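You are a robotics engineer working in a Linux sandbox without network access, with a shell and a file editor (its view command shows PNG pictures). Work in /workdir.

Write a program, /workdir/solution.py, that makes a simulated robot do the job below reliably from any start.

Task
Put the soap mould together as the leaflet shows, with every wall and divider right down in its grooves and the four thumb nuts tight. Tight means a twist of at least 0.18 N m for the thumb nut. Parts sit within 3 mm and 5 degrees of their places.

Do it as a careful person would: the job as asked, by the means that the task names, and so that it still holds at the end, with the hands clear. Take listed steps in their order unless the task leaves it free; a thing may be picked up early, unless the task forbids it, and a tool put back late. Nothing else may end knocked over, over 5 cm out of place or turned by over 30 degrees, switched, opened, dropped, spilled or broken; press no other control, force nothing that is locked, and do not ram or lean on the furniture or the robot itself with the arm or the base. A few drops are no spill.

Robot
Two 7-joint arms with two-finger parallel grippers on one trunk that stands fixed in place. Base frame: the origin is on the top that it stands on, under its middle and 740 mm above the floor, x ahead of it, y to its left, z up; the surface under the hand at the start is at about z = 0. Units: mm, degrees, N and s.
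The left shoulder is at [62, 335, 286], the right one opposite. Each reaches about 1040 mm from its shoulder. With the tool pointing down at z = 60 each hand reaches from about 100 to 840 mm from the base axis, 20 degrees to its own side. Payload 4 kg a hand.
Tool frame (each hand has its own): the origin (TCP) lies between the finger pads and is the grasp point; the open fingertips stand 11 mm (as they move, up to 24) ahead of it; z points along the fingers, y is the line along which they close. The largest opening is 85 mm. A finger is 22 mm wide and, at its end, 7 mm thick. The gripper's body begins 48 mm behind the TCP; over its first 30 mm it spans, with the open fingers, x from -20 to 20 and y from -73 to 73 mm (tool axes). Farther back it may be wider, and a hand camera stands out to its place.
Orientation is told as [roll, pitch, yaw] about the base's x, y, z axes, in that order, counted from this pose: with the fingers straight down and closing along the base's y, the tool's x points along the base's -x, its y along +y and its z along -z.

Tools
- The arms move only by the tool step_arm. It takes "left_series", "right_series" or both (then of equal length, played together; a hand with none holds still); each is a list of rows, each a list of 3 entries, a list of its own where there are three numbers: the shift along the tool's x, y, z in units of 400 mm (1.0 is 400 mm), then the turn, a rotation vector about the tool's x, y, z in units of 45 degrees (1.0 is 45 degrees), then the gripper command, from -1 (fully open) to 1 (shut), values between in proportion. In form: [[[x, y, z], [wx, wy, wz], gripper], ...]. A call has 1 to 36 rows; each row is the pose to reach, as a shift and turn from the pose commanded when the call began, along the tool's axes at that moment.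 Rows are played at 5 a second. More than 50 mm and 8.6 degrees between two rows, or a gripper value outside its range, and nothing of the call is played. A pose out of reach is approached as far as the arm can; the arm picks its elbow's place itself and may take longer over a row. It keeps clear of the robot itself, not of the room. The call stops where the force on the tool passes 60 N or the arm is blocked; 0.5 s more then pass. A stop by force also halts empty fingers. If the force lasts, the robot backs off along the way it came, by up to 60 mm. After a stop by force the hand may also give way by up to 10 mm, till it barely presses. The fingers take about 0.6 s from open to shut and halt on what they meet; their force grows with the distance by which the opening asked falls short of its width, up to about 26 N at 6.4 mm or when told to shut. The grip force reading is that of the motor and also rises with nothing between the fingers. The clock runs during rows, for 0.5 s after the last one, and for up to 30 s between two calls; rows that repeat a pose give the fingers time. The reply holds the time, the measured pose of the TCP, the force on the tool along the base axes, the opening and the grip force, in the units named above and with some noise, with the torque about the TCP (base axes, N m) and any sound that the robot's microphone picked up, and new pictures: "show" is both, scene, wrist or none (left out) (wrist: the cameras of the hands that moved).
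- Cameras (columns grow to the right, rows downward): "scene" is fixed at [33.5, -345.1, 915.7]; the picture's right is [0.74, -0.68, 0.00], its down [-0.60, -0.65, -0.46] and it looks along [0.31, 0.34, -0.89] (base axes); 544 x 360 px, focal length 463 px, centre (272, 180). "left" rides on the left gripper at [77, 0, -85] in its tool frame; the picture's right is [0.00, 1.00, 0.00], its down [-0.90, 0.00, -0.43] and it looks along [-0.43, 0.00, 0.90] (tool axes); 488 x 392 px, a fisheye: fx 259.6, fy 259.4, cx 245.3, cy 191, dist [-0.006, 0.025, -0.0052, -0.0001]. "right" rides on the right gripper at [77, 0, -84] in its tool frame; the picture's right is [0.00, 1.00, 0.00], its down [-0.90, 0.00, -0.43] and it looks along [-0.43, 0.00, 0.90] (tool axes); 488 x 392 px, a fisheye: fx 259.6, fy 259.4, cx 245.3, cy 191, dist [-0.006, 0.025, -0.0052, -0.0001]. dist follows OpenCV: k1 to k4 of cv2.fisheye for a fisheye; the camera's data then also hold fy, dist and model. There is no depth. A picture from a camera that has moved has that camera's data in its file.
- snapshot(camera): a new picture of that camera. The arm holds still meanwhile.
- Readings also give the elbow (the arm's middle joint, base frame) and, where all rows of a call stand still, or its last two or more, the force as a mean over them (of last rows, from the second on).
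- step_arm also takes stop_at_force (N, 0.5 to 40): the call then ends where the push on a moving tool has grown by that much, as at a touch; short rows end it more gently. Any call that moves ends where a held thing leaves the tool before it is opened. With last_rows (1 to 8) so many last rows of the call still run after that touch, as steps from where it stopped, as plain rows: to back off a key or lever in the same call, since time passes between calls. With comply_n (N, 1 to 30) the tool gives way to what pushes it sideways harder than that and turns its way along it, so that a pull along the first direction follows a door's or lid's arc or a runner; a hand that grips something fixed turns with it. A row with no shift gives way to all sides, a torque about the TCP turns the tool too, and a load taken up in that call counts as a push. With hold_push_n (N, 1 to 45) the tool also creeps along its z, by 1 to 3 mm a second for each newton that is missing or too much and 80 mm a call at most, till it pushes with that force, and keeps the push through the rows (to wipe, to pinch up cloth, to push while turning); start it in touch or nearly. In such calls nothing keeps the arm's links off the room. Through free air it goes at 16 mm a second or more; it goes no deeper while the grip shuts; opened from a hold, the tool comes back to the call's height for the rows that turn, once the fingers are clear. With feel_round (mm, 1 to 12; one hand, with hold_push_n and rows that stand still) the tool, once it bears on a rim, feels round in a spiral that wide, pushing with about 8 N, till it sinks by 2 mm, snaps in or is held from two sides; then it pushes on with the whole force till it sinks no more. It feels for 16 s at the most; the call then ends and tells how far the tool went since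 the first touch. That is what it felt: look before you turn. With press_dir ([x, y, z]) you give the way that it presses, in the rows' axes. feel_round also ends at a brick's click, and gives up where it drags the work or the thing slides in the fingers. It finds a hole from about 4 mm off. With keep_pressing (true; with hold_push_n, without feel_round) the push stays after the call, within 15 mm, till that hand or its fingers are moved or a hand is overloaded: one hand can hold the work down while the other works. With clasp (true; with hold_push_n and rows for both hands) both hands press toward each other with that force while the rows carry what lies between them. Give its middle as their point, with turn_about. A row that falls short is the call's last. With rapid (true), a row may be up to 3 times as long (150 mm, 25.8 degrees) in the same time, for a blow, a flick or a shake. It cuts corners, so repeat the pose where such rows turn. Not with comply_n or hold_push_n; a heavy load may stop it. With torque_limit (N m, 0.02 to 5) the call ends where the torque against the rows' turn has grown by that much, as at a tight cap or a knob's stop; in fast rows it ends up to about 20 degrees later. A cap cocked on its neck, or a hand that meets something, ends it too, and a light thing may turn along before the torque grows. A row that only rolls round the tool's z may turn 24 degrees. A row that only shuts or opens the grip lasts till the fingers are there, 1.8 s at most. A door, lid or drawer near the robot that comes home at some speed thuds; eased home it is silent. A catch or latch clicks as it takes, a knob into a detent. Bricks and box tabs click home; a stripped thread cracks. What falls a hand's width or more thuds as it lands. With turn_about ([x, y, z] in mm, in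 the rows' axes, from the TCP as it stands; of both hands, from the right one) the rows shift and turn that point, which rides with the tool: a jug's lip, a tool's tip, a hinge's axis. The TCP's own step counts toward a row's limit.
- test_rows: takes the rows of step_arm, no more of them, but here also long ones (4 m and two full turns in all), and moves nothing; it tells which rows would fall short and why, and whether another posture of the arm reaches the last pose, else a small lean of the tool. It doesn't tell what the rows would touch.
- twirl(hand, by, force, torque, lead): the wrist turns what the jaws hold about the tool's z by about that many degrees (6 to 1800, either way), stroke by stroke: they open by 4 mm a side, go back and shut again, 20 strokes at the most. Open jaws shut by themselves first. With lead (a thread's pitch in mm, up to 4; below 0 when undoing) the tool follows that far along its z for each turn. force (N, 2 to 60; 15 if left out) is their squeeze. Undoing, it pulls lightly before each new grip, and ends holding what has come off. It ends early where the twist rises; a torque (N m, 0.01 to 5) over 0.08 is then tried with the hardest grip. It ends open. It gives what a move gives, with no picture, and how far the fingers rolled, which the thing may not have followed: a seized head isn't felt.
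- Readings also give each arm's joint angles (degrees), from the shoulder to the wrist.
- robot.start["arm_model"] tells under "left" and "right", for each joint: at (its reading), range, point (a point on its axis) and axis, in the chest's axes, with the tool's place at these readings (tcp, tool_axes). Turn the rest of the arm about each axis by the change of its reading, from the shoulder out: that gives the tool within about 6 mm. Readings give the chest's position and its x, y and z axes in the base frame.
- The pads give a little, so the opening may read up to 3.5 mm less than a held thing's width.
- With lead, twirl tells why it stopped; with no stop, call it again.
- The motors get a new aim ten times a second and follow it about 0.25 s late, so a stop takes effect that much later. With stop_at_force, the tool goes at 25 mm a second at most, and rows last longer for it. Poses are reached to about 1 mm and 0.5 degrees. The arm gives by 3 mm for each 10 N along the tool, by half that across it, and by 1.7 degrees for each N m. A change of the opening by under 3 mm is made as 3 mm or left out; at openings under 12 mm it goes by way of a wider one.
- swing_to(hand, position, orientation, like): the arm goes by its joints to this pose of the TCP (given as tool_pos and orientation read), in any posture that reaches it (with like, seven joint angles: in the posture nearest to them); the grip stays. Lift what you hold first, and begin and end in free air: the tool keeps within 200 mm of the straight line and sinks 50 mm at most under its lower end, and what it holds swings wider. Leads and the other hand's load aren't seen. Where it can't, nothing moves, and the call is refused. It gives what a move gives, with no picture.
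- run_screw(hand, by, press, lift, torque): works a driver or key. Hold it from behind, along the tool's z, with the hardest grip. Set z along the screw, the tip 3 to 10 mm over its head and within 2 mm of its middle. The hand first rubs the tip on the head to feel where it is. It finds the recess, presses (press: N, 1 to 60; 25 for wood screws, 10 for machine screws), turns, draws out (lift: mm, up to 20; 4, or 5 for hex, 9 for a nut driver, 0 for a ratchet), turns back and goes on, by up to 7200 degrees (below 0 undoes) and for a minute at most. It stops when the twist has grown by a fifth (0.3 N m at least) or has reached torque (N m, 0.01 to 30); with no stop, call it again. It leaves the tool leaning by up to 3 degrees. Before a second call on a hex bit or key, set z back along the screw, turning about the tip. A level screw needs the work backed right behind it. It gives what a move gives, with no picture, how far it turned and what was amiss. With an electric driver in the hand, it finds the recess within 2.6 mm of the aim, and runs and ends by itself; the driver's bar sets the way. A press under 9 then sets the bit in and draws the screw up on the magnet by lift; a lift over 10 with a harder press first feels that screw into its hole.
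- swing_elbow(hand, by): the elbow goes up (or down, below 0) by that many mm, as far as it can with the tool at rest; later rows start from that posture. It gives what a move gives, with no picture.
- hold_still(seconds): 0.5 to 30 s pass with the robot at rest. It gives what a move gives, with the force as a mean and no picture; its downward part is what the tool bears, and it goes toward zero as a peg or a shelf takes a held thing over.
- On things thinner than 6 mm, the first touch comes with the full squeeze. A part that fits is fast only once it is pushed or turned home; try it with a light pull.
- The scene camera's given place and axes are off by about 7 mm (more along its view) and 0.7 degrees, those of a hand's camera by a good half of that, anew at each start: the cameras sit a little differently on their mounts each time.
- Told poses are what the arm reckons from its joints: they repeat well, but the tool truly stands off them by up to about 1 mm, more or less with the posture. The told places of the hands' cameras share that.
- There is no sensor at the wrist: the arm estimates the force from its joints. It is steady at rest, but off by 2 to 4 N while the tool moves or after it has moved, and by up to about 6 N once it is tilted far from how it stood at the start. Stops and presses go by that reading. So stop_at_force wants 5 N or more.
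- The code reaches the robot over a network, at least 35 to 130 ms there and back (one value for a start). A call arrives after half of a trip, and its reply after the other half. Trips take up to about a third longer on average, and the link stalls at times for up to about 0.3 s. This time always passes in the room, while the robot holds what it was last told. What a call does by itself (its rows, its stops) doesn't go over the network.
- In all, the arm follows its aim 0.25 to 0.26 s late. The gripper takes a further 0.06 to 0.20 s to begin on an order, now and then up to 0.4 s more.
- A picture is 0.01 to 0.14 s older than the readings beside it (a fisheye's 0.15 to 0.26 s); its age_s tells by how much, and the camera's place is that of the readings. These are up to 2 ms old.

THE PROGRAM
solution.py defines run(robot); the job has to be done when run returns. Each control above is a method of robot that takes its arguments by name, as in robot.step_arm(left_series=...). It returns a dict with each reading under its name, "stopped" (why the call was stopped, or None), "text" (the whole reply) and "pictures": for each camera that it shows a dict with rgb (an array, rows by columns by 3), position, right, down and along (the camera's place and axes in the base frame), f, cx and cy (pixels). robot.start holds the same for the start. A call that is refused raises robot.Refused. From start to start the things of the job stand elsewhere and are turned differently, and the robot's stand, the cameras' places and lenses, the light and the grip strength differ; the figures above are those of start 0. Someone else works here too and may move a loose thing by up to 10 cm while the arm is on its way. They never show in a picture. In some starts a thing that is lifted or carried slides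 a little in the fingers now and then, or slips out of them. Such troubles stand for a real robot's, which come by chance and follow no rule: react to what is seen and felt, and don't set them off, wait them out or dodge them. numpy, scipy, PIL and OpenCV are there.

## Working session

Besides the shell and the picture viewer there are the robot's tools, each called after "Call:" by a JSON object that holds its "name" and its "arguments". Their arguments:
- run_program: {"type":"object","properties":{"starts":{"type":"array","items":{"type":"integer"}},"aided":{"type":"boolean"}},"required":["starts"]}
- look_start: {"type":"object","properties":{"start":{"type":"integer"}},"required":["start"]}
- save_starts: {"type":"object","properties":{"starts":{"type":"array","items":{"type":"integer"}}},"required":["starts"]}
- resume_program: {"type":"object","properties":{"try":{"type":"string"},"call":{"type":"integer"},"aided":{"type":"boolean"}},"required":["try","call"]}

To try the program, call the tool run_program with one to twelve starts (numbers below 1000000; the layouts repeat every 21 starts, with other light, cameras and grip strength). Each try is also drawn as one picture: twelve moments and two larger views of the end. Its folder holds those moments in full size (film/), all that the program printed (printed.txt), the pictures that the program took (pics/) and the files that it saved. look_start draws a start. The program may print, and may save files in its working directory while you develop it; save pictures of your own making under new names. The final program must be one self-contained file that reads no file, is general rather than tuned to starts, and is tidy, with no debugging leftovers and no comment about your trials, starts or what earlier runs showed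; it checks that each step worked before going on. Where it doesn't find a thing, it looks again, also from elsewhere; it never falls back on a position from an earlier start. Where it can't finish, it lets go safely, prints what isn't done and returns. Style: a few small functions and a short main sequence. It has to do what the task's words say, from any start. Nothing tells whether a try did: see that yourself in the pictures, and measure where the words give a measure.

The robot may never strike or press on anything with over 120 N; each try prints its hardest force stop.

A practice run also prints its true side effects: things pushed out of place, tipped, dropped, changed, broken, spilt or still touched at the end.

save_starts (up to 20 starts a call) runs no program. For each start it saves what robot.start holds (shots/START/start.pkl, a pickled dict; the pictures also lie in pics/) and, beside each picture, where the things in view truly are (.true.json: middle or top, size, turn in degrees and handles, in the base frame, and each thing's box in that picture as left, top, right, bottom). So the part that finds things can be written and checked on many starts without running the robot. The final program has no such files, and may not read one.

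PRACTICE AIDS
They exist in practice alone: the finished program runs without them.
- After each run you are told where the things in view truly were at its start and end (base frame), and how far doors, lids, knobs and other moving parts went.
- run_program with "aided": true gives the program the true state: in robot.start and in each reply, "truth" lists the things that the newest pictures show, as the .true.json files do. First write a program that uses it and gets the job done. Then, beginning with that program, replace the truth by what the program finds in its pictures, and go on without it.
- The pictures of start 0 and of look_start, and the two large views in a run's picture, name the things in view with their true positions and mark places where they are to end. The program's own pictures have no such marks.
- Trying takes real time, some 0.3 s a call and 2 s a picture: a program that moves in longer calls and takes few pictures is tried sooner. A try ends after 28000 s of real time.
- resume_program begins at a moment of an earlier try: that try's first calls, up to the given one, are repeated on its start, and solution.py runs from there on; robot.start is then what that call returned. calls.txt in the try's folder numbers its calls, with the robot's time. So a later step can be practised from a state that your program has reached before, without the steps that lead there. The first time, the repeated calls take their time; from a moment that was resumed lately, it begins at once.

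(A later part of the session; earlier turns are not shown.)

```bash
cd /workdir && cat src/g_steps.py; cat dev/log.py; cat dev/build.py
```

```text
# ---------------------------------------------------------------- handling the parts

def inspect(bench, hand, pose):
    """Two pictures of what the tool would hold at this pose. The hand ends a little way back from there."""
    hover, other = pose @ at(z=-HOVER), bench.other(hand)
    above = raised(at(z=25) @ hover, 140)
    sides = above @ np.array([at(y=45), at(y=-45)])
    gaps = clearance(gripper(hand.width).boxes, sides, [(gripper(other.opening), other.pose)])
    hand.play(hand.path(hand.route(sides[(hand.strain(sides).clip(0, 20) - gaps.clip(0, 50)).argmin()])))
    aside = hand.look()
    hand.move(above, hover)
    return [aside, hand.look()]


def grasp(hand, part, grip, width):
    """Goes in from a little way back and shuts the fingers on the part."""
    goal = part.pose @ grip
    hand.move(goal @ at(z=5 - HOVER))
    if hand.creep(goal, step=4, force=9) < 3:
        hand.open(0)
    if hand.width or abs(hand.opening - width) > (2.5 if width < 10 else 4):
        hand.open(width + ROOM)
        hand.move(goal @ at(z=-HOVER))
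        raise Mishap(f"the fingers did not get round the {part.shape.name}")
    hand.part, hand.misses = part, 0
    hand.grip = grip @ twist(untwist(inv(goal) @ hand.pose) * [1, 0, 1, 0, 1, 0])


def pick(bench, part, slots):
    """Looks at the part from close by until the grip that was chosen still suits, and picks it up."""
    seen_by = None
    for _ in range(5):
        hand, grip, width = choose_pick(bench, part, slots)
        hand.width = width + ROOM
        if hand is seen_by and norm(untwist(inv(hand.pose) @ part.pose @ grip @ at(z=-HOVER))) < 18:
            grasp(hand, part, grip, width)
            hand.play(hand.path([at(z=ENTRY[part.shape] / 2 + 10) @ hand.aim], 8))
            hand.rise()
            return hand
        relocate(bench, part, inspect(bench, hand, part.pose @ grip))
        seen_by = hand
    raise Mishap(f"the {part.shape.name} does not show clearly")


def set_down(bench, hand):
    """Stands the held part on the board: upright or, a nut that is held nearly upside down, on its side."""
    part, pose = hand.part, choose_spot(bench, hand)
    hand.travel(at(z=25) @ pose)
    hand.creep(at(z=-3) @ pose, force=6)
    hand.let_go()
    part.fallen = True
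    hand.move(at(z=10) @ hand.aim @ at(z=-30))
    hand.rise()
    return part


def hand_over(bench, giver, slots):
    """Passes the part to the other hand, which takes it in a better grip."""
    taker, part = bench.other(giver), giver.part
    meeting, grip, width = choose_meeting(bench, giver, slots)
    giver.travel(meeting)
    try:
        taker.width = width + ROOM + 6
        views = inspect(bench, taker, part.pose @ grip)
        giver.open(0)
        part.pose, quality = refine(part.shape, part.pose, views, [(gripper(giver.opening), giver.pose)], (3, 3, 3, 5, 3, 5))
        if quality < 0.45:
            raise Mishap(f"the {part.shape.name} does not show clearly")
        grasp(taker, part, grip, width)
        giver.let_go()
    finally:
        idle = taker if giver.part else giver
        idle.move(idle.aim @ at(z=-70))
        idle.park()
    return taker


def measure_grip(hand, view):
    """Measures how the part sits in the fingers now. A plate, seen edge on, hardly shows how deep it sits."""
    shape, before = hand.part.shape, view.tool @ inv(hand.grip)
    thick = shape not in DIVIDERS
    pose, quality = refine(shape, before, [view], [], (hand.misses * thick, 0.7, 4 * thick, 0, 2 * hand.misses * thick, 0.5) if shape is not NUT else (hand.misses, 1, 4, 1, 3, 0))
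    change = untwist(inv(before) @ pose)
    change[2] *= shape is NUT or hand.misses > 0 and quality > 0.6
    if quality > 0.5:
        hand.grip = inv(twist(change)) @ hand.grip


def lead_in(hand, home):
    """Dips one end of a plate into its groove, slides it to the groove's end and lowers the other end, which then has room."""
    length, _, height = hand.part.shape.size
    ways = []
    for end in (1, -1):
        corner, slope = at(end * length / 2, 0, -height / 2), end * np.degrees(14 / length)
        stages = [(-3, 22, slope), (-3, -5, slope), (1.3, -5, slope), (1.3, -5, 0), (0, -5, 0)]
        ways.append([home @ at(end * x, 0, ENTRY[hand.part.shape] + z) @ corner @ turned(y=a) @ inv(corner) @ hand.grip for x, z, a in stages])
    start, dip, *slide = min(ways, key=lambda way: hand.strain(way[0]))
    hand.move(start)
    short = hand.creep(dip)
    hand.creep(*at(z=short) @ np.array(slide), step=1, force=15)


def work_in(hand, goal):
    """Lowers the held part to the goal, feeling round for the way in where it catches. Tells how far above the goal it ends."""
    hand.creep(at(z=-6 * (hand.part.shape not in LET_GO)) @ goal)
    heights = [np.inf, (hand.pose - goal)[2, 3]]
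    while 1.5 < heights[-1] < heights[-2] - 1.5:
        hand.play([hand.aim] * 3, hold_push_n=8, feel_round=3, press_dir=(-hand.pose[2, :3]).tolist())
        heights.append((hand.pose - goal)[2, 3])
    return heights[-1]


def put(bench, hand, seat):
    """Lines the held part up over its seat, lowers it into the grooves or onto the rods, and lets go."""
    def above(height):
        return at(z=height) @ bench.mould.pose @ seat @ hand.grip

    shape = hand.part.shape
    entry, last = ENTRY[shape], LET_GO.get(shape, 0)
    for floor in (CARRY_Z, 0):
        hand.travel(raised(above(entry + 25), floor))
        view = hand.look()
        follow_mould(bench, [view], bench.solids(bench.mould))
        measure_grip(hand, view)
    if shape in WALLS + DIVIDERS:
        lead_in(hand, bench.mould.pose @ seat)
    else:
        hand.move(above(entry + 20))
    if last + work_in(hand, above(last)) > (4.5 if shape is NUT else max(entry - 10, 12)):
        hand.misses += 1
        hand.move(at(z=20) @ hand.aim)
        raise Mishap(f"the {shape.name} did not go in")
    hand.part.fallen = True
    hand.let_go()
    hand.move(at(z=45) @ hand.aim)


def misfit(bench, hand, part, seat):
    """How far the part is off its seat (shift and turn), as seen from above."""
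    views = inspect(bench, hand, bench.mould.pose @ seat @ hand.grip)
    follow_mould(bench, views, [])
    home = bench.mould.pose @ seat
    spread = (1.5, 1, 4, 2, 2, 0) if part.shape is NUT else (1.5, 1, 4, 0, 150 / part.shape.size[0], 0.7)
    part.pose, quality = refine(part.shape, np.array([home, at(z=(part.pose - home)[2, 3]) @ home]), views, bench.solids(part), spread)
    if quality < 0.4:
        part.lost = True
        raise Mishap(f"the {part.shape.name} is not in its place")
    return untwist(inv(home) @ part.pose)


def press_down(hand, part, home):
    """Pushes both ends of the part down with the shut fingers, and tells how far proud of its home the higher one stays."""
    length, width, height = part.shape.size
    hand.open(0)
    ends, proud = [(x, 0, height / 2) for x in (length / 2 - 40, 40 - length / 2)], []
    for top, floor in sorted(zip(apply(part.pose, ends), apply(home, ends)[:, 2]), key=lambda end: -end[0][2]):
        pose = at(*top - apply(hand.aim, [0, 0, fingertips(0)])) @ hand.aim
        hand.move(raised(pose, hand.aim[2, 3]), at(z=10) @ pose)
        hand.creep(at(z=floor - top[2] - 5) @ pose, force=12)
        proud.append(apply(hand.pose, [[x, 0, fingertips(0)] for x in (-11, 11)])[:, 2].min() - floor)
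        hand.move(at(z=25) @ pose)
    hand.width = width + ROOM
    return max(proud)


def check_seated(bench, hand, part, seat):
    """Makes sure that the part is in its place and right down."""
    off, name = misfit(bench, hand, part, seat), part.shape.name
    if norm(off[:2]) > 2.8 or abs(off[5]) > 3:
        raise Mishap(f"the {name} is not in its place")
    if part.shape is NUT:
        down = off[2] < 3.5 and norm(off[3:5]) < 10
    else:
        down = off[2] + abs(np.radians(off[4])) * part.shape.size[0] / 4 < 2.3 or press_down(hand, part, bench.mould.pose @ seat) < 1.8
    if not down:
        raise Mishap(f"the {name} is not right down")


def install(bench, shape, slots):
    """Puts one part of this shape into one of the slots."""
    hand = next((hand for hand in bench.hands if hand.part), None) or pick(bench, seek(bench, shape), slots)
    for _ in range(4):
        if hand.misses < 2 and (seat := choose_seat(bench, hand, slots)) is not None:
            break
        stands = shape is NUT or shape not in DIVIDERS and tilt(hand.grip @ DOWN) < 45
        hand = pick(bench, set_down(bench, hand), slots) if stands else hand_over(bench, hand, slots)
    else:
        raise Mishap(f"the {shape.name} is not held in a grip that suits")
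    part = hand.part
    put(bench, hand, seat)
    check_seated(bench, hand, part, seat)
    part.seat = seat
    return part


def reach_nut(bench, nut):
    """Puts open fingers round a nut that is on its rod. Gives the hand, and how far the nut has gone down the thread."""
    poses = bench.mould.pose @ nut.seat @ NUT.twins @ nut_grip()
    costs = [crowding(poses, 27, bench.solids(nut), effort(hand, poses) + abs(hand.roll(poses)) / 60) for hand in bench.hands]
    if not (best := best_in_reach(bench, bench.hands, poses, costs)):
        raise Mishap("no hand can get at the rod")
    hand, i = best
    hand.width, hand.grip = 27 + ROOM, NUT.twins[i] @ nut_grip()
    depth = np.clip(-misfit(bench, hand, nut, nut.seat)[2], 0, THREAD)
    if hand.creep(at(z=-depth) @ bench.mould.pose @ nut.seat @ hand.grip, step=4, force=9) > 3:
        raise Mishap("the fingers did not get round the thumb nut")
    return hand, depth


def twirl(hand, angle):
    """Turns the nut clockwise, and tells whether it resisted with the full torque."""
    return bool(hand.read(hand.robot.twirl(hand=hand.side, by=angle, lead=PITCH, torque=TORQUE)))


def start_nut(bench, shape, slots):
    """Puts a nut on a rod and runs it down to just short of the bar, which one nut alone would lever up."""
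    nut = next((part for part in bench.parts if part.seat is not None and not part.lost), None) or install(bench, shape, slots)
    hand, depth = reach_nut(bench, nut)
    turns = (THREAD - 1 - depth * (depth > 2.5)) / PITCH
    for _ in range(3 * int(turns > 0.5)):
        twirl(hand, 120 * turns)
    hand.move(at(z=45) @ hand.aim)
    if misfit(bench, hand, nut, nut.seat)[2] > -THREAD / 2:
        raise Mishap("the thumb nut has not gone down its thread")
    return nut


def tighten(bench, nut):
    """Turns a nut until it resists with the full torque twice running, and checks that it is down on the bar."""
    hand, _ = reach_nut(bench, nut)
    tight = any(twirl(hand, 720) and twirl(hand, 120) for _ in range(4))
    hand.move(at(z=45) @ hand.aim)
    if misfit(bench, hand, nut, nut.seat)[2] > 2.5 - THREAD or not tight:
        raise Mishap("the thumb nut is not tight")


# ---------------------------------------------------------------- the job

class Unfinished(Exception):
    """A step failed too often."""


def persist(bench, step, *arguments, tries=12):
    """Does a step, and after a mishap does it again."""
    for bench.setbacks in range(tries):
        try:
            for hand in bench.hands:
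                hand.rise(CARRY_Z * bool(bench.setbacks))
            return step(bench, *arguments)
        except (Mishap, bench.hands[0].robot.Refused) as trouble:
            print("Setback:", trouble)
    raise Unfinished


def clear_hands(bench):
    for hand in bench.hands:
        if hand.part:
            set_down(bench, hand)
    for hand in bench.hands:
        hand.park()


def assemble(bench, left, loose_nuts):
    """Works through the leaflet's steps, striking off what is done."""
    for shape, slots in left.items():
        while slots:
            part = persist(bench, start_nut if shape is NUT else install, shape, slots)
            bench.parts.remove(part)
            slots[:] = [slot for slot in slots if distance(slot, part.seat) > 20]
            if shape is NUT:
                loose_nuts.append(part)
            else:
                bench.mould.shape.take_in(shape, part.seat)
    while loose_nuts:
        persist(bench, tighten, loose_nuts[-1])
        loose_nuts.pop()


def run(robot):
    bench, left, loose_nuts = Bench(robot), {shape: list(slots) for shape, slots in STEPS}, []
    try:
        persist(bench, take_stock)
        assemble(bench, left, loose_nuts)
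        print("The mould is together and its nuts are tight.")
    except Unfinished:
        missing = [f"{len(slots)} x {shape.name}" for shape, slots in left.items() if slots]
        print("Not done. Still to fit:", ", ".join(missing) or "nothing", "- nuts still to tighten:", len(left[NUT]) + len(loose_nuts))
    with suppress(Unfinished):
        persist(bench, clear_hands, tries=4)
# ================================================================ development wrapper
import pickle, time, resource, os, traceback
np.set_printoptions(suppress=True, linewidth=250, precision=1)
KIND = {s.name: s for s in (LONG_WALL, END_WALL, LONG_DIVIDER, SHORT_DIVIDER, BAR, NUT)}
class D: calls = 0; t = 0; truth = []; diag = None; log = None; bench = None; depth = 0; tag = ''
def say(*a):
    print('%4d %6.1f ' % (D.calls, D.t) + '  ' * D.depth, *a, file=D.diag, flush=True)
def show(T): return np.r_[T[:3, 3], heading(T), tilt(T)].round(1)
def true_near(shape, T):
    c = [t for t in D.truth if t['name'] == (shape.name if shape.name != 'base' else 'mould base')]
    if not c: return 'no truth'
    t = min(c, key=lambda t: norm(np.array(t['centre']) - T[:3, 3]))
    yaw = t.get('yaw', 0) + (90 if t['name'] in ('clamp bar', 'mould base') else 0)
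    return 'TRUE d=%s dyaw %.0f tilt %s' % (np.array(t['centre']) - T[:3, 3] - [0, 0, 26 * (shape.name == 'base')], (yaw - heading(T) + 90) % 180 - 90 if shape is not NUT else 0, t.get('tilt'))
def state(b):
    n = lambda t: (t.shape.name, t.pose, t.fallen, t.lost)
    return dict(board=b.board and (b.board.shape.size, b.board.pose), mould=b.mould.pose, mboxes=b.mould.shape.boxes, medges=b.mould.shape.edges, mcolours=b.mould.shape.colours,
                stands=[(t.shape.boxes, t.pose) for t in b.stands], parts=[n(t) for t in b.parts],
                hands=[dict(mount=h.mount, board_tint=h.board_tint, camera=h.camera, width=h.width, grip=h.grip, misses=h.misses, part=b.parts.index(h.part) if h.part in b.parts else None) for h in b.hands])
def restore(b, s):
    half = s['board'][0] / 2
    b.board = Thing(Shape('board', 2 * half, BLUE, [(-half, half)]), s['board'][1])
    b.mould.pose, b.mould.shape.boxes, b.mould.shape.edges, b.mould.shape.colours = s['mould'], s['mboxes'], s['medges'], s['mcolours']
    b.stands = [Thing(Shape('stand', boxes=x), T) for x, T in s['stands']]
    b.parts = [Thing(KIND[n], T, f) for n, T, f, l in s['parts']]
    for p, q in zip(b.parts, s['parts']): p.lost = q[3]
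    for h, d in zip(b.hands, s['hands']):
        h.__dict__.update(d); h.part = None if d['part'] is None else b.parts[d['part']]
class Proxy:
    def __init__(s, r): s.r, s.start, s.Refused = r, r.start, r.Refused
    def __getattr__(s, name):
        def f(**k):
            D.calls += 1
            try: rep = getattr(s.r, name)(**k)
            except s.Refused as e: say('REFUSED', name, e); raise
            D.t = rep.get('t', D.t)
            if rep.get('pictures') and 'truth' in rep: D.truth = rep['truth']
            opts = {a: b for a, b in k.items() if 'series' not in a}
            pickle.dump(dict(kind='call', n=D.calls, name=name, args=k, reply={a: b for a, b in rep.items() if a not in ('pictures', 'arm_model')}), D.log); D.log.flush()
            side = k.get('hand') or ('left' if 'left_series' in k else 'right')
            if name == 'test_rows':
                if 'every row' not in rep['text']: say('test_rows', side, rep['text'][:130])
            elif rep.get('stopped') or name != 'step_arm' or 'hold_push_n' in k:
                say(name, side, opts, 'pos', rep[side + '_tool_pos'], 'F', rep[side + '_ft_force'], 'M', rep[side + '_moment'], 'w', rep[side + '_width'], '|', rep.get('stopped'), '|', [l for l in rep['text'].split('\n') if not l.startswith(('left_', 'right_', 't:', 'chest', 'stopped'))])
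            elif rep.get('sound') or 'sound' in rep['text'] or 'heard' in rep['text']: say('SOUND', [l for l in rep['text'].split('\n') if not l.startswith(('left_', 'right_', 't:', 'chest'))])
            return rep
        return f
_look = Hand.look
def look(s):
    v = _look(s); v.n = D.calls
    pic = dict(v.data); pic['rgb'] = cv2.imencode('.png', v.rgb)[1]
    pickle.dump(dict(kind='view', n=D.calls, side=s.side, pic=pic, opening=s.opening, truth=D.truth, tag=D.tag, state=state(D.bench)), D.log)
    return v
Hand.look = look
def wrap(name, before=None, after=None):
    f = globals()[name]
    def g(*a, **k):
        if before: say(name, *before(*a, **k))
        tag, D.tag = D.tag, name if before else D.tag
        D.depth += bool(before); c = time.process_time()
        try: r = f(*a, **k)
        except Mishap as e:
            if not getattr(e, 'told', 0): say('MISHAP in', name, e); e.told = 1
            raise
        finally: D.depth -= bool(before); D.tag = tag
        c = time.process_time() - c
        if after: say('->', name, *after(r, *a, **k), *(['cpu %.1f' % c] if c > 1.5 else []))
        return r
    globals()[name] = g
vs = lambda views: [getattr(v, 'n', 0) for v in views]
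wrap('take_stock', lambda b: [], lambda r, b: ['board', b.board.shape.size, show(b.board.pose), 'mounts', *[untwist(h.mount) for h in b.hands], 'rss', resource.getrusage(0).ru_maxrss // 1024])
wrap('search', None, lambda r, shape, views, *a, **k: [shape.name, vs(views)[:2], *['%s %.2f' % (show(T), s) for T, s in r]])
wrap('refine', None, lambda r, shape, T, views, *a: [shape.name, vs(views), 'q %.2f' % r[1], 'moved', untwist(inv(T.reshape(-1, 4, 4)[0]) @ r[0]), true_near(shape, r[0])])
wrap('calibrate', lambda b, h: [h.side], lambda r, b, h: [show(b.mould.pose), true_near(*b.mould)])
_fm = follow_mould
def follow_mould(b, views, solids):
    before = b.mould.pose; _fm(b, views, solids)
    say('mould', vs(views), 'q %.2f' % fit(b.mould.shape, b.mould.pose, views, np.zeros(6), solids, [1.5])[1], 'moved', untwist(inv(before) @ b.mould.pose)[[0, 1, 5]], true_near(*b.mould))
wrap('follow_mould')
wrap('relocate', None, lambda r, b, p, views: [show(p.pose), true_near(*p), *(['notches %.0f other %.0f' % (notches_seen(*p, views, b.solids(p)), notches_seen(p.shape, p.pose @ turned(x=180), views, b.solids(p)))] if p.shape in WALLS or p.fallen and p.shape in DIVIDERS else [])])
wrap('seek', None, None)
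wrap('survey', lambda b: [])
wrap('look_around', lambda b, t: [t.shape.name, show(t.pose)])
wrap('choose_pick', None, lambda r, b, p, sl: [r[0].side, 'grip', untwist(r[1] @ DOWN), 'roll %.0f tilt %.0f' % (r[0].roll(p.pose @ r[1]), tilt(p.pose @ r[1] @ DOWN))])
wrap('grasp', None, lambda r, h, p, g, w: ['width', h.opening, 'off', untwist(inv(g) @ h.grip)])
wrap('pick', lambda b, p, s: [p.shape.name, show(p.pose), 'fallen' * p.fallen])
wrap('set_down', lambda b, h: [h.side], lambda r, b, h: [show(r.pose)])
wrap('hand_over', lambda b, h, s: [h.side])
wrap('put', lambda b, h, seat: [h.side, show(seat), 'roll %.0f' % h.roll(b.mould.pose @ seat @ h.grip)])
_let = Hand.let_go
def let_go(s):
    if s.part: say('let go at', show(inv(D.bench.mould.pose) @ s.part.pose), 'F', s.reply[s.side + '_ft_force'], 'w', s.opening)
    _let(s)
Hand.let_go = let_go
wrap('misfit', lambda b, h, p, s: [], lambda r, *a: [r])
wrap('press_down', lambda h, p, home: [], lambda r, *a: ['%.1f' % r])
wrap('work_in', None, lambda r, *a: ['%.1f' % r])
wrap('start_nut', lambda b, n, s: [len(s)])
wrap('tighten', lambda b, n: [show(n.seat)])
wrap('install', lambda b, shape, slots: [shape.name, len(slots), 'setbacks', b.setbacks])
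_install = install
def install(b, shape, slots):
    pickle.dump(dict(kind='check', n=D.calls, state=state(b), shape=shape.name, slots=list(slots)), D.log); D.log.flush()
    return _install(b, shape, slots)
_Bench = Bench.__init__
def init(s, r): _Bench(s, r); D.bench = s
Bench.__init__ = init
_run = run
def run(robot):
    D.diag, D.log = open('diag.txt', 'w'), open('log.pkl', 'wb')
    try: _run(Proxy(robot))
    except Exception: say(traceback.format_exc()); print(traceback.format_exc()[-300:])
    say('END cpu %.0f rss %d' % (time.process_time(), resource.getrusage(0).ru_maxrss // 1024))
import glob,sys
parts=[open(f).read().strip('\n') for f in sorted(glob.glob('/workdir/src/[a-z]_*.py'))]
parts+=[open('/workdir/dev/'+f).read() for f in sys.argv[1:]]
open('/workdir/solution.py','w').write('\n\n\n'.join(parts)+'\n')
```

View /workdir/start0/pics/000_scene.png

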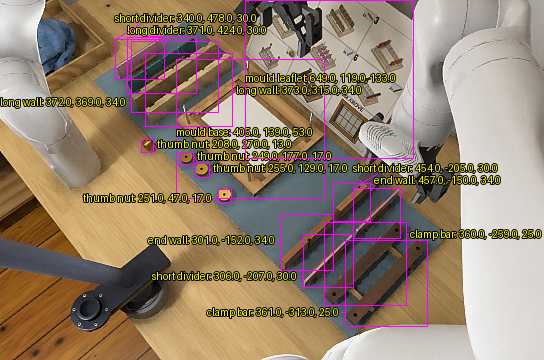

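```bash
cd /workdir && ls runs runs/015 | head -60; ls dev; cat dev/dg.sh dev/calls.py dev/puts.py dev/short.py dev/fake.py
```

```text
runs:
003_start13
004_start1
005_start1
006_start13
006_start5
007_start13
008_start1
008_start12
008_start16
008_start17
008_start2
008_start34
008_start36
008_start55
008_start6
008_start7
009_start1
009_start15
009_start16
009_start2
009_start3
010_start0
010_start14
010_start18
010_start19
010_start2
010_start3
010_start4
010_start6
010_start7
010_start9
011_start0
011_start18
011_start3
011_start9
012_start0
012_start1
012_start13
012_start16
012_start2
012_start3
012_start7
012_start9
013_start0
013_start1
013_start13
013_start18
013_start20
013_start3
013_start34
013_start4
013_start5
013_start7
014_start16
015_start0
015_start1
015_start13
015_start18
015_start20
build.py
cal0.py
cal1.py
cal13.pkl
cal5.pkl
calls.py
col1.py
dg.sh
fake.py
geo.py
hand1.py
hand2.py
log.py
look1.py
mini.py
off.py
p1.py
puts.py
reach1.py
reach2.py
rep.py
rl.py
s1.py
s2.py
s3.py
s4.py
s5.py
s6.py
s7.py
s8.py
sheet.py
short.py
showlog.py
sv.py
t1.py
t2.py
t3.py
t4.py
thead.py
trace.py
#!/bin/bash
# dg.sh run from to [width]
awk -v a=$2 -v b=$3 '$1+0>=a && $1+0<=b' /workdir/runs/$1/diag.txt | sed -E -e 's/"(right|left) joints allow[^"]*",? ?//; s/\{.hand.: .(right|left)., //; s/, .press_dir.: \[[^]]*\]//; s/; the commanded pose[^|]*//; s/stopped in row ([0-9]+) \((right|left) hand\): /r\1 /; s/the force on the tool changed by as much as was asked/TOUCH/; s/ +/ /g; s/M \[[^]]*\] //; s/TRUE d=/T/; s/step_arm //; s/\| \[\]//' | cut -c1-${4:-200}
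import sys,pickle,numpy as np
sys.path.insert(0,'/workdir/dev')
def load(run):
    f=open(f'/workdir/runs/{run}/log.pkl','rb'); out=[]
    while True:
        try: out.append(pickle.load(f))
        except EOFError: return out
if __name__=='__main__':
    from off import *
    for l in load(sys.argv[1]):
        if l['kind']=='call' and int(sys.argv[2])<=l['n']<=int(sys.argv[3]):
            a=l['args']; r=l['reply']; side=a.get('hand') or ('left' if 'left_series' in a else 'right'); rows=a.get(side+'_series',[])
            if l['name']=='test_rows': print(l['n'],'test',side,r['text'][:150]); continue
            print(l['n'],r['t'],l['name'],side,len(rows),'rows',{k:v for k,v in a.items() if 'series' not in k},'last',(np.r_[np.array(rows[-1][0])*400,np.array(rows[-1][1])*45].round(1) if rows else ''),'->',r[side+'_tool_pos'],r[side+'_orientation'],'w',r[side+'_width'],'F',r[side+'_ft_force'],*(['J',np.round(r[side+'_joint angles'])] if len(sys.argv)>4 else []),[x for x in r['text'].split('\n') if not x.startswith(('left_','right_','t:','chest'))])
import sys,re,glob
kinds=sys.argv[2].split(',') if len(sys.argv)>2 else None
for f in sorted(glob.glob(f'/workdir/runs/{sys.argv[1]}_start*/diag.txt')):
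    out=[]; cur=None
    for l in open(f):
        if m:=re.search(r' install (\w)\w* (\w)\w* \d',l): name=(m[1]+m[2]).upper()
        if ' put ' in l and 'MISHAP' not in l: cur=[name+l.split('put ')[1][0]]; out.append(cur); zs=[]
        if cur is None: continue
        if 'stop_at_force' in l and (m:=re.search(r'pos \[[^,]*, [^,]*, ([^\]]*)\]',l)): cur.append(['t',float(m[1])])
        if 'feel_round' in l:
            m=re.search(r'first touch: \[([^\]]*)\]',l); cur.append('F(%s)'%(','.join('%.0f'%float(x) for x in m[1].split(',')) if m else '?'))
        if m:=re.search(r'-> work_in (\S+)',l): cur.append('w%.0f'%float(m[1]))
        if m:=re.search(r'-> press_down (\S+)',l): cur.append('P'+m[1])
        if ' straighten' in l: cur.append('S')
        if m:=re.search(r'-> misfit \[([^\]]*)\]',l): v=[float(x) for x in m[1].split()]; cur.append('z%.0f'%v[2]+('' if max(abs(v[0]),abs(v[1]))<1.5 else '[%.0f,%.0f]'%tuple(v[:2])))
        if 'MISHAP' in l: cur.append('!')
        if ' install ' in l and 'MISHAP' not in l or ' tighten ' in l or ' start_nut ' in l: cur=None
    base={'LW':62.8,'EW':62.8,'LD':60,'SD':74,'CB':89.8,'TN':115}
    print(f.split('/')[3][9:],' | '.join(' '.join(x if isinstance(x,str) else 't%.0f'%(x[1]-base[c[0][:2]]) for x in c) for c in out if not kinds or c[0][:2] in kinds).replace('-0','0'))

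_install2 = install
def install(b, shape, slots):
    if shape is END_WALL: raise Unfinished
    return _install2(b, shape, slots)
"""Planner-only dry run: kinematics without physics, truth instead of vision."""
import sys,pickle,time,glob,json,collections
for f in sorted(glob.glob('/workdir/src/[a-z]_*.py')): exec(compile(open(f).read(),f,'exec'))
np.set_printoptions(suppress=True,linewidth=200,precision=1)
KIND={s.name:s for s in (LONG_WALL,END_WALL,LONG_DIVIDER,SHORT_DIVIDER,BAR,NUT)}
def truth_pose(t):
    yaw=t.get('yaw',0)+(90 if t['name'] in('clamp bar','mould base') else 0)
    if t['name']=='mould base': return at(*t['centre'][:2],RIM_Z,(yaw+90)%180-90)
    if t['name']=='thumb nut' and t['tilt']>30: return at(*t['centre'])@turned(y=-t['tilt'])
    return at(*t['centre'],yaw)
def show(T): return np.r_[T[:3,3],heading(T),tilt(T)].round(0)
class Fake:
    class Refused(Exception): pass
    def __init__(s,n):
        s.start=pickle.load(open(f'/workdir/shots/{n}/start.pkl','rb')); s.r=dict(s.start); s.t=0; s.want={}
        s.truth=json.load(open(f'/workdir/shots/{n}/pics/000_scene.true.json'))['things']
    def pose(s,side):
        T=at(*s.r[side+'_tool_pos']); T[:3,:3]=Rotation.from_euler('xyz',s.r[side+'_orientation'],degrees=True).as_matrix()@DOWN[:3,:3]; return T
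    def step_arm(s,**k):
        for side in('left','right'):
            rows=k.get(side+'_series')
            if not rows: continue
            T0=s.pose(side); last=T0
            assert len(rows)<=36
            for a,b,g in rows:
                T=T0@twist(np.r_[np.array(a)*400,np.array(b)*45]); d=untwist(inv(last)@T); last=T
                assert norm(d[:3])<50 and norm(d[3:])<8.6,(d,)
                assert -1<=g<=1
            s.r[side+'_tool_pos']=T[:3,3].tolist(); s.r[side+'_orientation']=Rotation.from_matrix(T[:3,:3]@DOWN[:3,:3]).as_euler('xyz',degrees=True).tolist()
            w=(1-g)*42.5; s.r[side+'_width']=max(w,s.want.get(side,0)); s.t+=len(rows)*.2+.7
        s.r['stopped']=None; return dict(s.r)
    def test_rows(s,**k): return {'text':'every row is in reach'}
    def twirl(s,**k): s.t+=30; return dict(s.r,stopped='tight')
def take_stock(bench):
    r=bench.hands[0].robot
    m=[t for t in r.truth if t['name']=='mould base'][0]; bench.mould.pose=truth_pose(m)
    ps=[t for t in r.truth if t['name'] in KIND and t['name']!='thumb nut']
    yaw=bench.mould.pose.copy(); yaw[:3,3]=0
    c=apply(inv(bench.mould.pose),[t['centre'] for t in ps]); mid=(c.min(0)+c.max(0))/2
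    half=np.array([150,430,4.5]); P=bench.mould.pose@at(-20,mid[1],0); P[2,3]=4.5
    bench.board=Thing(Shape('board',2*half,BLUE,[(-half,half)]),P)
    bench.parts=[Thing(KIND[t['name']],truth_pose(t),t['name']=='thumb nut') for t in r.truth if t['name'] in KIND]
    bench.stands = [Thing(stand(p.shape), p.pose) for p in bench.parts if p.shape in (LONG_DIVIDER, SHORT_DIVIDER, BAR) and not p.fallen]
    print('parts',len(bench.parts))
Hand.look=lambda s:s.play([s.aim])
relocate=lambda *a:None
follow_mould=lambda *a:None
measure_grip=lambda *a:None
def refine(shape,T,*a): return (at(z=-5*(shape is NUT))@T[0] if T.ndim==3 else T),1.0
_grasp=grasp
def grasp(hand,part,grip,width):
    hand.robot.want[hand.side]=width; print('  grasp',hand.side,part.shape.name,show(part.pose),'grip',untwist(grip@DOWN),'roll %.0f'%hand.roll(part.pose@grip),'tilt %.0f'%tilt(part.pose@grip@DOWN),'t %.0f'%hand.robot.t); _grasp(hand,part,grip,width)
_let=Hand.let_go
def let(s): print('    let go',s.side,show(s.part.pose),'roll %.0f'%s.roll(s.pose),'tilt %.0f'%tilt(s.pose@DOWN)); s.robot.want[s.side]=0; _let(s)
Hand.let_go=let
CPU=collections.Counter()
def timed(name):
    f=globals()[name]
    def g(*a,**k):
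        t=time.process_time()
        try: return f(*a,**k)
        finally: CPU[name]+=time.process_time()-t; CPU[name+'#']+=1
    globals()[name]=g
for n in 'choose_pick choose_seat choose_spot choose_meeting tighten'.split(): timed(n)
if __name__=='__main__':
    r=Fake(int(sys.argv[1])); run(r); print('t',r.t,{k:round(v,1) for k,v in CPU.items()})ls: cannot access 'runs/015': No such file or directory
```

```bash
cd /workdir && grep -n "twirl" runs/015_start13/diag.txt | cut -c1-420 | head -30; ls runs/015_start13; 
```

```text
330: 486  861.9    twirl right {'hand': 'right', 'by': np.float64(600.0), 'lead': 1.0, 'torque': 0.3} pos [315.1, 36.2, 113.1] F [0.3, -1.5, -1.0] M [0.17, -0.12, 0.05] w 40.0 | None | ['fingers rolled: 600.0', 'strokes: 5']
331: 487  909.2    twirl right {'hand': 'right', 'by': np.float64(600.0), 'lead': 1.0, 'torque': 0.3} pos [315.0, 36.1, 111.7] F [0.0, -0.5, -0.8] M [0.03, -0.15, -0.03] w 38.8 | None | ['fingers rolled: 600.0', 'strokes: 5']
332: 488  956.3    twirl right {'hand': 'right', 'by': np.float64(600.0), 'lead': 1.0, 'torque': 0.3} pos [314.9, 36.1, 109.1] F [1.0, -1.2, -0.4] M [0.17, -0.1, 0.04] w 38.8 | None | ['fingers rolled: 600.0', 'strokes: 5']
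359: 512  999.8    twirl right {'hand': 'right', 'by': np.float64(151.16666412465406), 'lead': 1.0, 'torque': 0.3} pos [315.1, 36.2, 109.5] F [0.3, -1.7, -0.5] M [0.18, -0.13, -0.02] w 41.2 | None | ['fingers rolled: 151.0', 'strokes: 3']
360: 513 1023.5    twirl right {'hand': 'right', 'by': np.float64(151.16666412465406), 'lead': 1.0, 'torque': 0.3} pos [315.1, 35.9, 109.5] F [0.5, -2.0, -0.8] M [0.34, -0.06, 0.07] w 41.6 | None | ['fingers rolled: 151.0', 'strokes: 3']
361: 514 1047.4    twirl right {'hand': 'right', 'by': np.float64(151.16666412465406), 'lead': 1.0, 'torque': 0.3} pos [314.8, 36.4, 108.1] F [-0.1, -1.3, -1.2] M [0.12, -0.14, 0.05] w 42.0 | the twist at the wrist rose to the torque asked for | ['fingers rolled: 85.0', 'strokes: 3']
390: 550 1148.4    twirl right {'hand': 'right', 'by': np.float64(600.0), 'lead': 1.0, 'torque': 0.3} pos [314.9, 244.7, 113.1] F [-0.3, -1.3, -0.9] M [0.17, -0.14, -0.01] w 38.8 | None | ['fingers rolled: 600.0', 'strokes: 5']
391: 551 1195.2    twirl right {'hand': 'right', 'by': np.float64(600.0), 'lead': 1.0, 'torque': 0.3} pos [315.1, 244.7, 111.0] F [1.0, -1.6, -1.1] M [0.09, -0.07, 0.07] w 38.8 | None | ['fingers rolled: 600.0', 'strokes: 5']
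392: 552 1242.6    twirl right {'hand': 'right', 'by': np.float64(600.0), 'lead': 1.0, 'torque': 0.3} pos [315.0, 245.2, 110.0] F [-0.2, -1.5, -0.6] M [0.13, -0.22, 0.13] w 38.8 | None | ['fingers rolled: 600.0', 'strokes: 4']
422: 589 1347.3    twirl right {'hand': 'right', 'by': np.float64(600.0), 'lead': 1.0, 'torque': 0.3} pos [502.3, 35.4, 113.7] F [0.6, -0.8, -1.0] M [0.11, -0.05, 0.08] w 41.6 | None | ['fingers rolled: 600.0', 'strokes: 5']
423: 590 1394.0    twirl right {'hand': 'right', 'by': np.float64(600.0), 'lead': 1.0, 'torque': 0.3} pos [502.3, 35.4, 112.1] F [-0.3, -1.3, -0.3] M [0.2, -0.18, 0.06] w 41.6 | None | ['fingers rolled: 600.0', 'strokes: 5']
424: 591 1441.0    twirl right {'hand': 'right', 'by': np.float64(600.0), 'lead': 1.0, 'torque': 0.3} pos [502.9, 35.3, 109.9] F [0.7, -0.4, 0.0] M [-0.1, 0.05, 0.14] w 42.0 | None | ['fingers rolled: 600.0', 'strokes: 5']
453: 628 1544.0    twirl left {'hand': 'left', 'by': np.float64(600.0), 'lead': 1.0, 'torque': 0.3} pos [504.1, 244.6, 114.0] F [-0.6, 0.6, 0.5] M [-0.27, -0.25, 0.1] w 41.6 | None | ['fingers rolled: 600.0', 'strokes: 5']
454: 629 1590.8    twirl left {'hand': 'left', 'by': np.float64(600.0), 'lead': 1.0, 'torque': 0.3} pos [503.6, 243.0, 112.3] F [1.7, 0.6, -0.3] M [-0.1, 0.36, -0.09] w 41.2 | None | ['fingers rolled: 600.0', 'strokes: 5']
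455: 630 1636.9    twirl left {'hand': 'left', 'by': np.float64(600.0), 'lead': 1.0, 'torque': 0.3} pos [503.9, 242.6, 111.1] F [1.1, -0.7, 0.0] M [0.1, 0.11, 0.05] w 41.2 | None | ['fingers rolled: 600.0', 'strokes: 5']
465: 642 1703.2    twirl left {'hand': 'left', 'by': 720, 'lead': 1.0, 'torque': 0.3} pos [503.4, 243.1, 109.2] F [0.2, 0.6, -0.6] M [-0.08, -0.1, 0.11] w 39.6 | the twist at the wrist rose to the torque asked for | ['fingers rolled: 460.0', 'strokes: 5']
466: 643 1714.9    twirl left {'hand': 'left', 'by': 120, 'lead': 1.0, 'torque': 0.3} pos [503.6, 243.3, 109.1] F [0.4, -0.8, -1.0] M [0.12, -0.1, 0.17] w 40.0 | the twist at the wrist rose to the torque asked for | ['fingers rolled: 1.0', 'strokes: 2']
476: 655 1771.7    twirl left {'hand': 'left', 'by': 720, 'lead': 1.0, 'torque': 0.3} pos [502.4, 35.4, 109.4] F [0.5, -0.4, -1.1] M [0.08, -0.04, 0.09] w 41.2 | the twist at the wrist rose to the torque asked for | ['fingers rolled: 332.0', 'strokes: 5']
477: 656 1783.2    twirl left {'hand': 'left', 'by': 120, 'lead': 1.0, 'torque': 0.3} pos [502.5, 35.4, 109.4] F [1.3, -0.4, -0.9] M [0.02, 0.09, 0.05] w 39.2 | the twist at the wrist rose to the torque asked for | ['fingers rolled: 1.0', 'strokes: 2']
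487: 668 1844.1    twirl left {'hand': 'left', 'by': 720, 'lead': 1.0, 'torque': 0.3} pos [315.8, 245.2, 107.9] F [0.3, -0.6, 1.0] M [0.1, -0.07, 0.01] w 40.8 | the twist at the wrist rose to the torque asked for | ['fingers rolled: 321.0', 'strokes: 6']
488: 669 1855.5    twirl left {'hand': 'left', 'by': 120, 'lead': 1.0, 'torque': 0.3} pos [316.2, 245.1, 107.7] F [0.2, 0.2, -1.5] M [-0.17, -0.16, 0.08] w 38.8 | the twist at the wrist rose to the torque asked for | ['fingers rolled: 1.0', 'strokes: 2']
498: 681 1889.1    twirl left {'hand': 'left', 'by': 720, 'lead': 1.0, 'torque': 0.3} pos [314.9, 37.8, 107.8] F [0.4, -0.4, -0.7] M [0.0, 0.03, 0.15] w 42.0 | the twist at the wrist rose to the torque asked for | ['fingers rolled: 29.0', 'strokes: 2']
499: 682 1900.5    twirl left {'hand': 'left', 'by': 120, 'lead': 1.0, 'torque': 0.3} pos [314.8, 37.8, 107.8] F [0.7, 0.3, 1.2] M [-0.04, 0.03, 0.11] w 38.8 | the twist at the wrist rose to the torque asked for | ['fingers rolled: 1.0', 'strokes: 2']
calls.txt
diag.txt
film
film.png
log.pkl
pics
printed.txt
solution.py
```

```bash
cd /workdir && python3 dev/puts.py 015 LW,EW,LD; echo; python3 dev/puts.py 015 SD | cut -c1-400; echo; python3 dev/puts.py 015 CB,TN | cut -c1-400
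```

```text
0 LWl t0 w0 z1 | LWl t4 F(-1,1,-1) w3 z0 | EWl t7 F(-1,-1,-6) w0 z0 | EWl t0 w0 z-1 | LDl t11 w0 z1
1 LWl t0 w0 z0 | LWl t0 w0 z0 | EWl t-1 w0 z1 | EWl t0 w0 z1 | LDl t10 w0 z0
13 LWl t0 w0 z1 | LWl t0 w0 z0 | EWl t1 w0 z1 | EWl t0 w0 z0 | LDl t10 w0 z1
18 LWl t-1 w0 z1 | LWl t3 F(2,0,-6) w-4 z0 | EWl t6 F(1,0,-6) w0 z2 | EWl t0 w0 z1 | LDl t10 w0 z0
20 LWl t0 w0 z1 | LWl t0 w0 z1 | EWl t6 F(-1,0,-6) w0 z2 t32 P0.3 | EWl t6 F(-1,-1,0) w0 z1[2,0] | LDl t11 w0 z2
3 LWl t0 w0 z1 | LWl t-1 w0 z0 | EWl t5 F(2,1,0) w4 z0 | EWl t7 F(1,1,-6) w0 z1[-2,0] | LDl t10 w0 z0
34 LWl t6 F(-2,-1,-6) w0 z0 | LWl t0 w0 z0 | EWl t6 F(2,0,-6) w-1 z2 | EWl t13 F(0,-1,-12) w0 z1 | LDl t47 F(-2,0,-36) w0 z1
4 LWl t0 w0 z1 | LWl t-1 w0 z0 | EWl t0 w0 z1 | EWl t0 w0 z-1 | LDl t11 w0 z1
5 LWl t11 t4 F(0,0,0) w4 z1 | LWl t0 w0 z0 | EWl t5 F(-1,2,0) w0 ! | EWl t3 F(0,1,0) w3 z1 | EWl t54 t12 F(-1,0,0) w12 z-1 | LDl t10 w0 z0
7 LWl t6 F(-1,0,-6) w0 z1 | LWl t0 w0 z0 | EWl t11 F(-1,1,-10) w0 z1 | EWl t13 F(1,0,-3) F(0,0,-1) w8 ! | EWl t6 F(-1,2,-6) w0 z1 | LDl t10 w0 z1

0 SDl w0 z13 t19 t19 P0.1 | SDr t21 w1 z22[1,2] t21 t22 P2.8 !
1 SDl w0 z0 | SDr w0 z8[-2,0] t22 t21 P2.6 ! | SDr w0 z8 t22 P2.7 ! | SDr t40 F(0,-1,-36) w-16 z4 t22 P3.0 ! | SDr w1 z8 t22 P3.2 ! | SDr F(2,-3,-20) w-18 z1 | SDr w0 z5 P0.6
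13 SDl w0 z6 t19 P0.4 | SDr w0 z9 t22 P2.6 ! | SDr w-1 z6[-4,1] ! | SDr F(-4,0,0) w1 z22 t33 t54 P35.5 ! | SDr F(2,-3,-3) w0 z19[1,2] P0.6 | SDr w0 z1
18 SDl w0 z1 | SDr w0 z2 P0.2 | SDl w0 z0
20 SDl w0 z2 | SDr w0 z20[1,4] ! | SDr t31 F(-1,4,-12) w-1 z2[-4,0] ! | SDr t41 F(1,4,-18) w-18 z1 t22 t21 P3.1 ! | SDr w1 z20 t37 t36 P17.9 !
3 SDl w-1 z3 t20 t20 P0.4 | SDl w0 z1 | SDl w0 z3 t18 P0.8
34 SDl w0 z1 | SDr w0 z0 | SDr w0 z2
4 SDl w0 z2 | SDr w0 z21[0,3] ! | SDr w1 z18 t28 t21 P9.1 ! | SDr w1 z14 t28 t28 P8.7 ! | SDr w0 z13 t28 t26 P8.6 ! | SDr w0 z15 t28 t27 P8.8 ! | SDr w0 z14[2,0] t27 t28 P8.7 ! | SDr w1 z8 t19 P0.3 | SDl w0 z7 t21 t22 P2.8 ! | SDl w0 z22[-2,0] t37 t37 P18.1 ! | SDl w0 z0
5 SDl w0 z0 | SDr w0 z0 | SDr w0 z0
7 SDl w0 z0 | SDl w-1 z0 | SDr w0 z5 t19 P1.5

0 
1 CBr t31 F(0,-3,-25) w0 z0 | CBr t31 F(-1,0,-13) F(2,-3,-12) w1 z0 | TNr t8 F(0,-3,-8) w0 z1 z0 !
13 CBr t31 F(1,-2,-26) w0 z-2 | CBr t5 w0 z0 | TNr t8 F(-1,-2,-8) F(0,0,-1) w2 z1 z0 ! | TNr t-1 w0 z0 z0 z-5 | TNr t0 F(-1,-2,-1) w2 z0 z0 z-5 | TNl t-1 w1 z1 z0 z-5
18 CBl t27 F(-1,-2,-1) w-1 z1[1,2] | CBl t6 w0 z0 | TNl t3 w1 z2 z1 z-4
20 
3 CBl t6 w0 z0 | CBl t6 w0 z0 | TNl t-1 w0 z0 z0 z-5
34 CBr t5 w0 z1 | CBr t5 w-1 z1 | TNr t6 F(0,0,0) w-2 z1 z2 ! | TNr t-1 w0 z0 z1 !
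4 CBl t5 w0 z0 | CBr t35 F(0,2,-26) w0 z1 | TNr t9 F(0,3,-8) w1 z2 z1 z-3 ! | TNr t-2 w0 z1 z0 z-4 | TNr t8 F(-2,-1,-8) w-3 z0 z0 !
5 CBr t5 w0 z1 | CBr t6 w0 z0 | TNr t9 F(0,-2,-8) F(-1,0,-2) F(0,0,0) w1 z0 z0 !
7 CBr t31 F(-2,-3,-25) w1 z2 t18 P0.5 | CBr t30 F(0,-1,-24) w1 !
```

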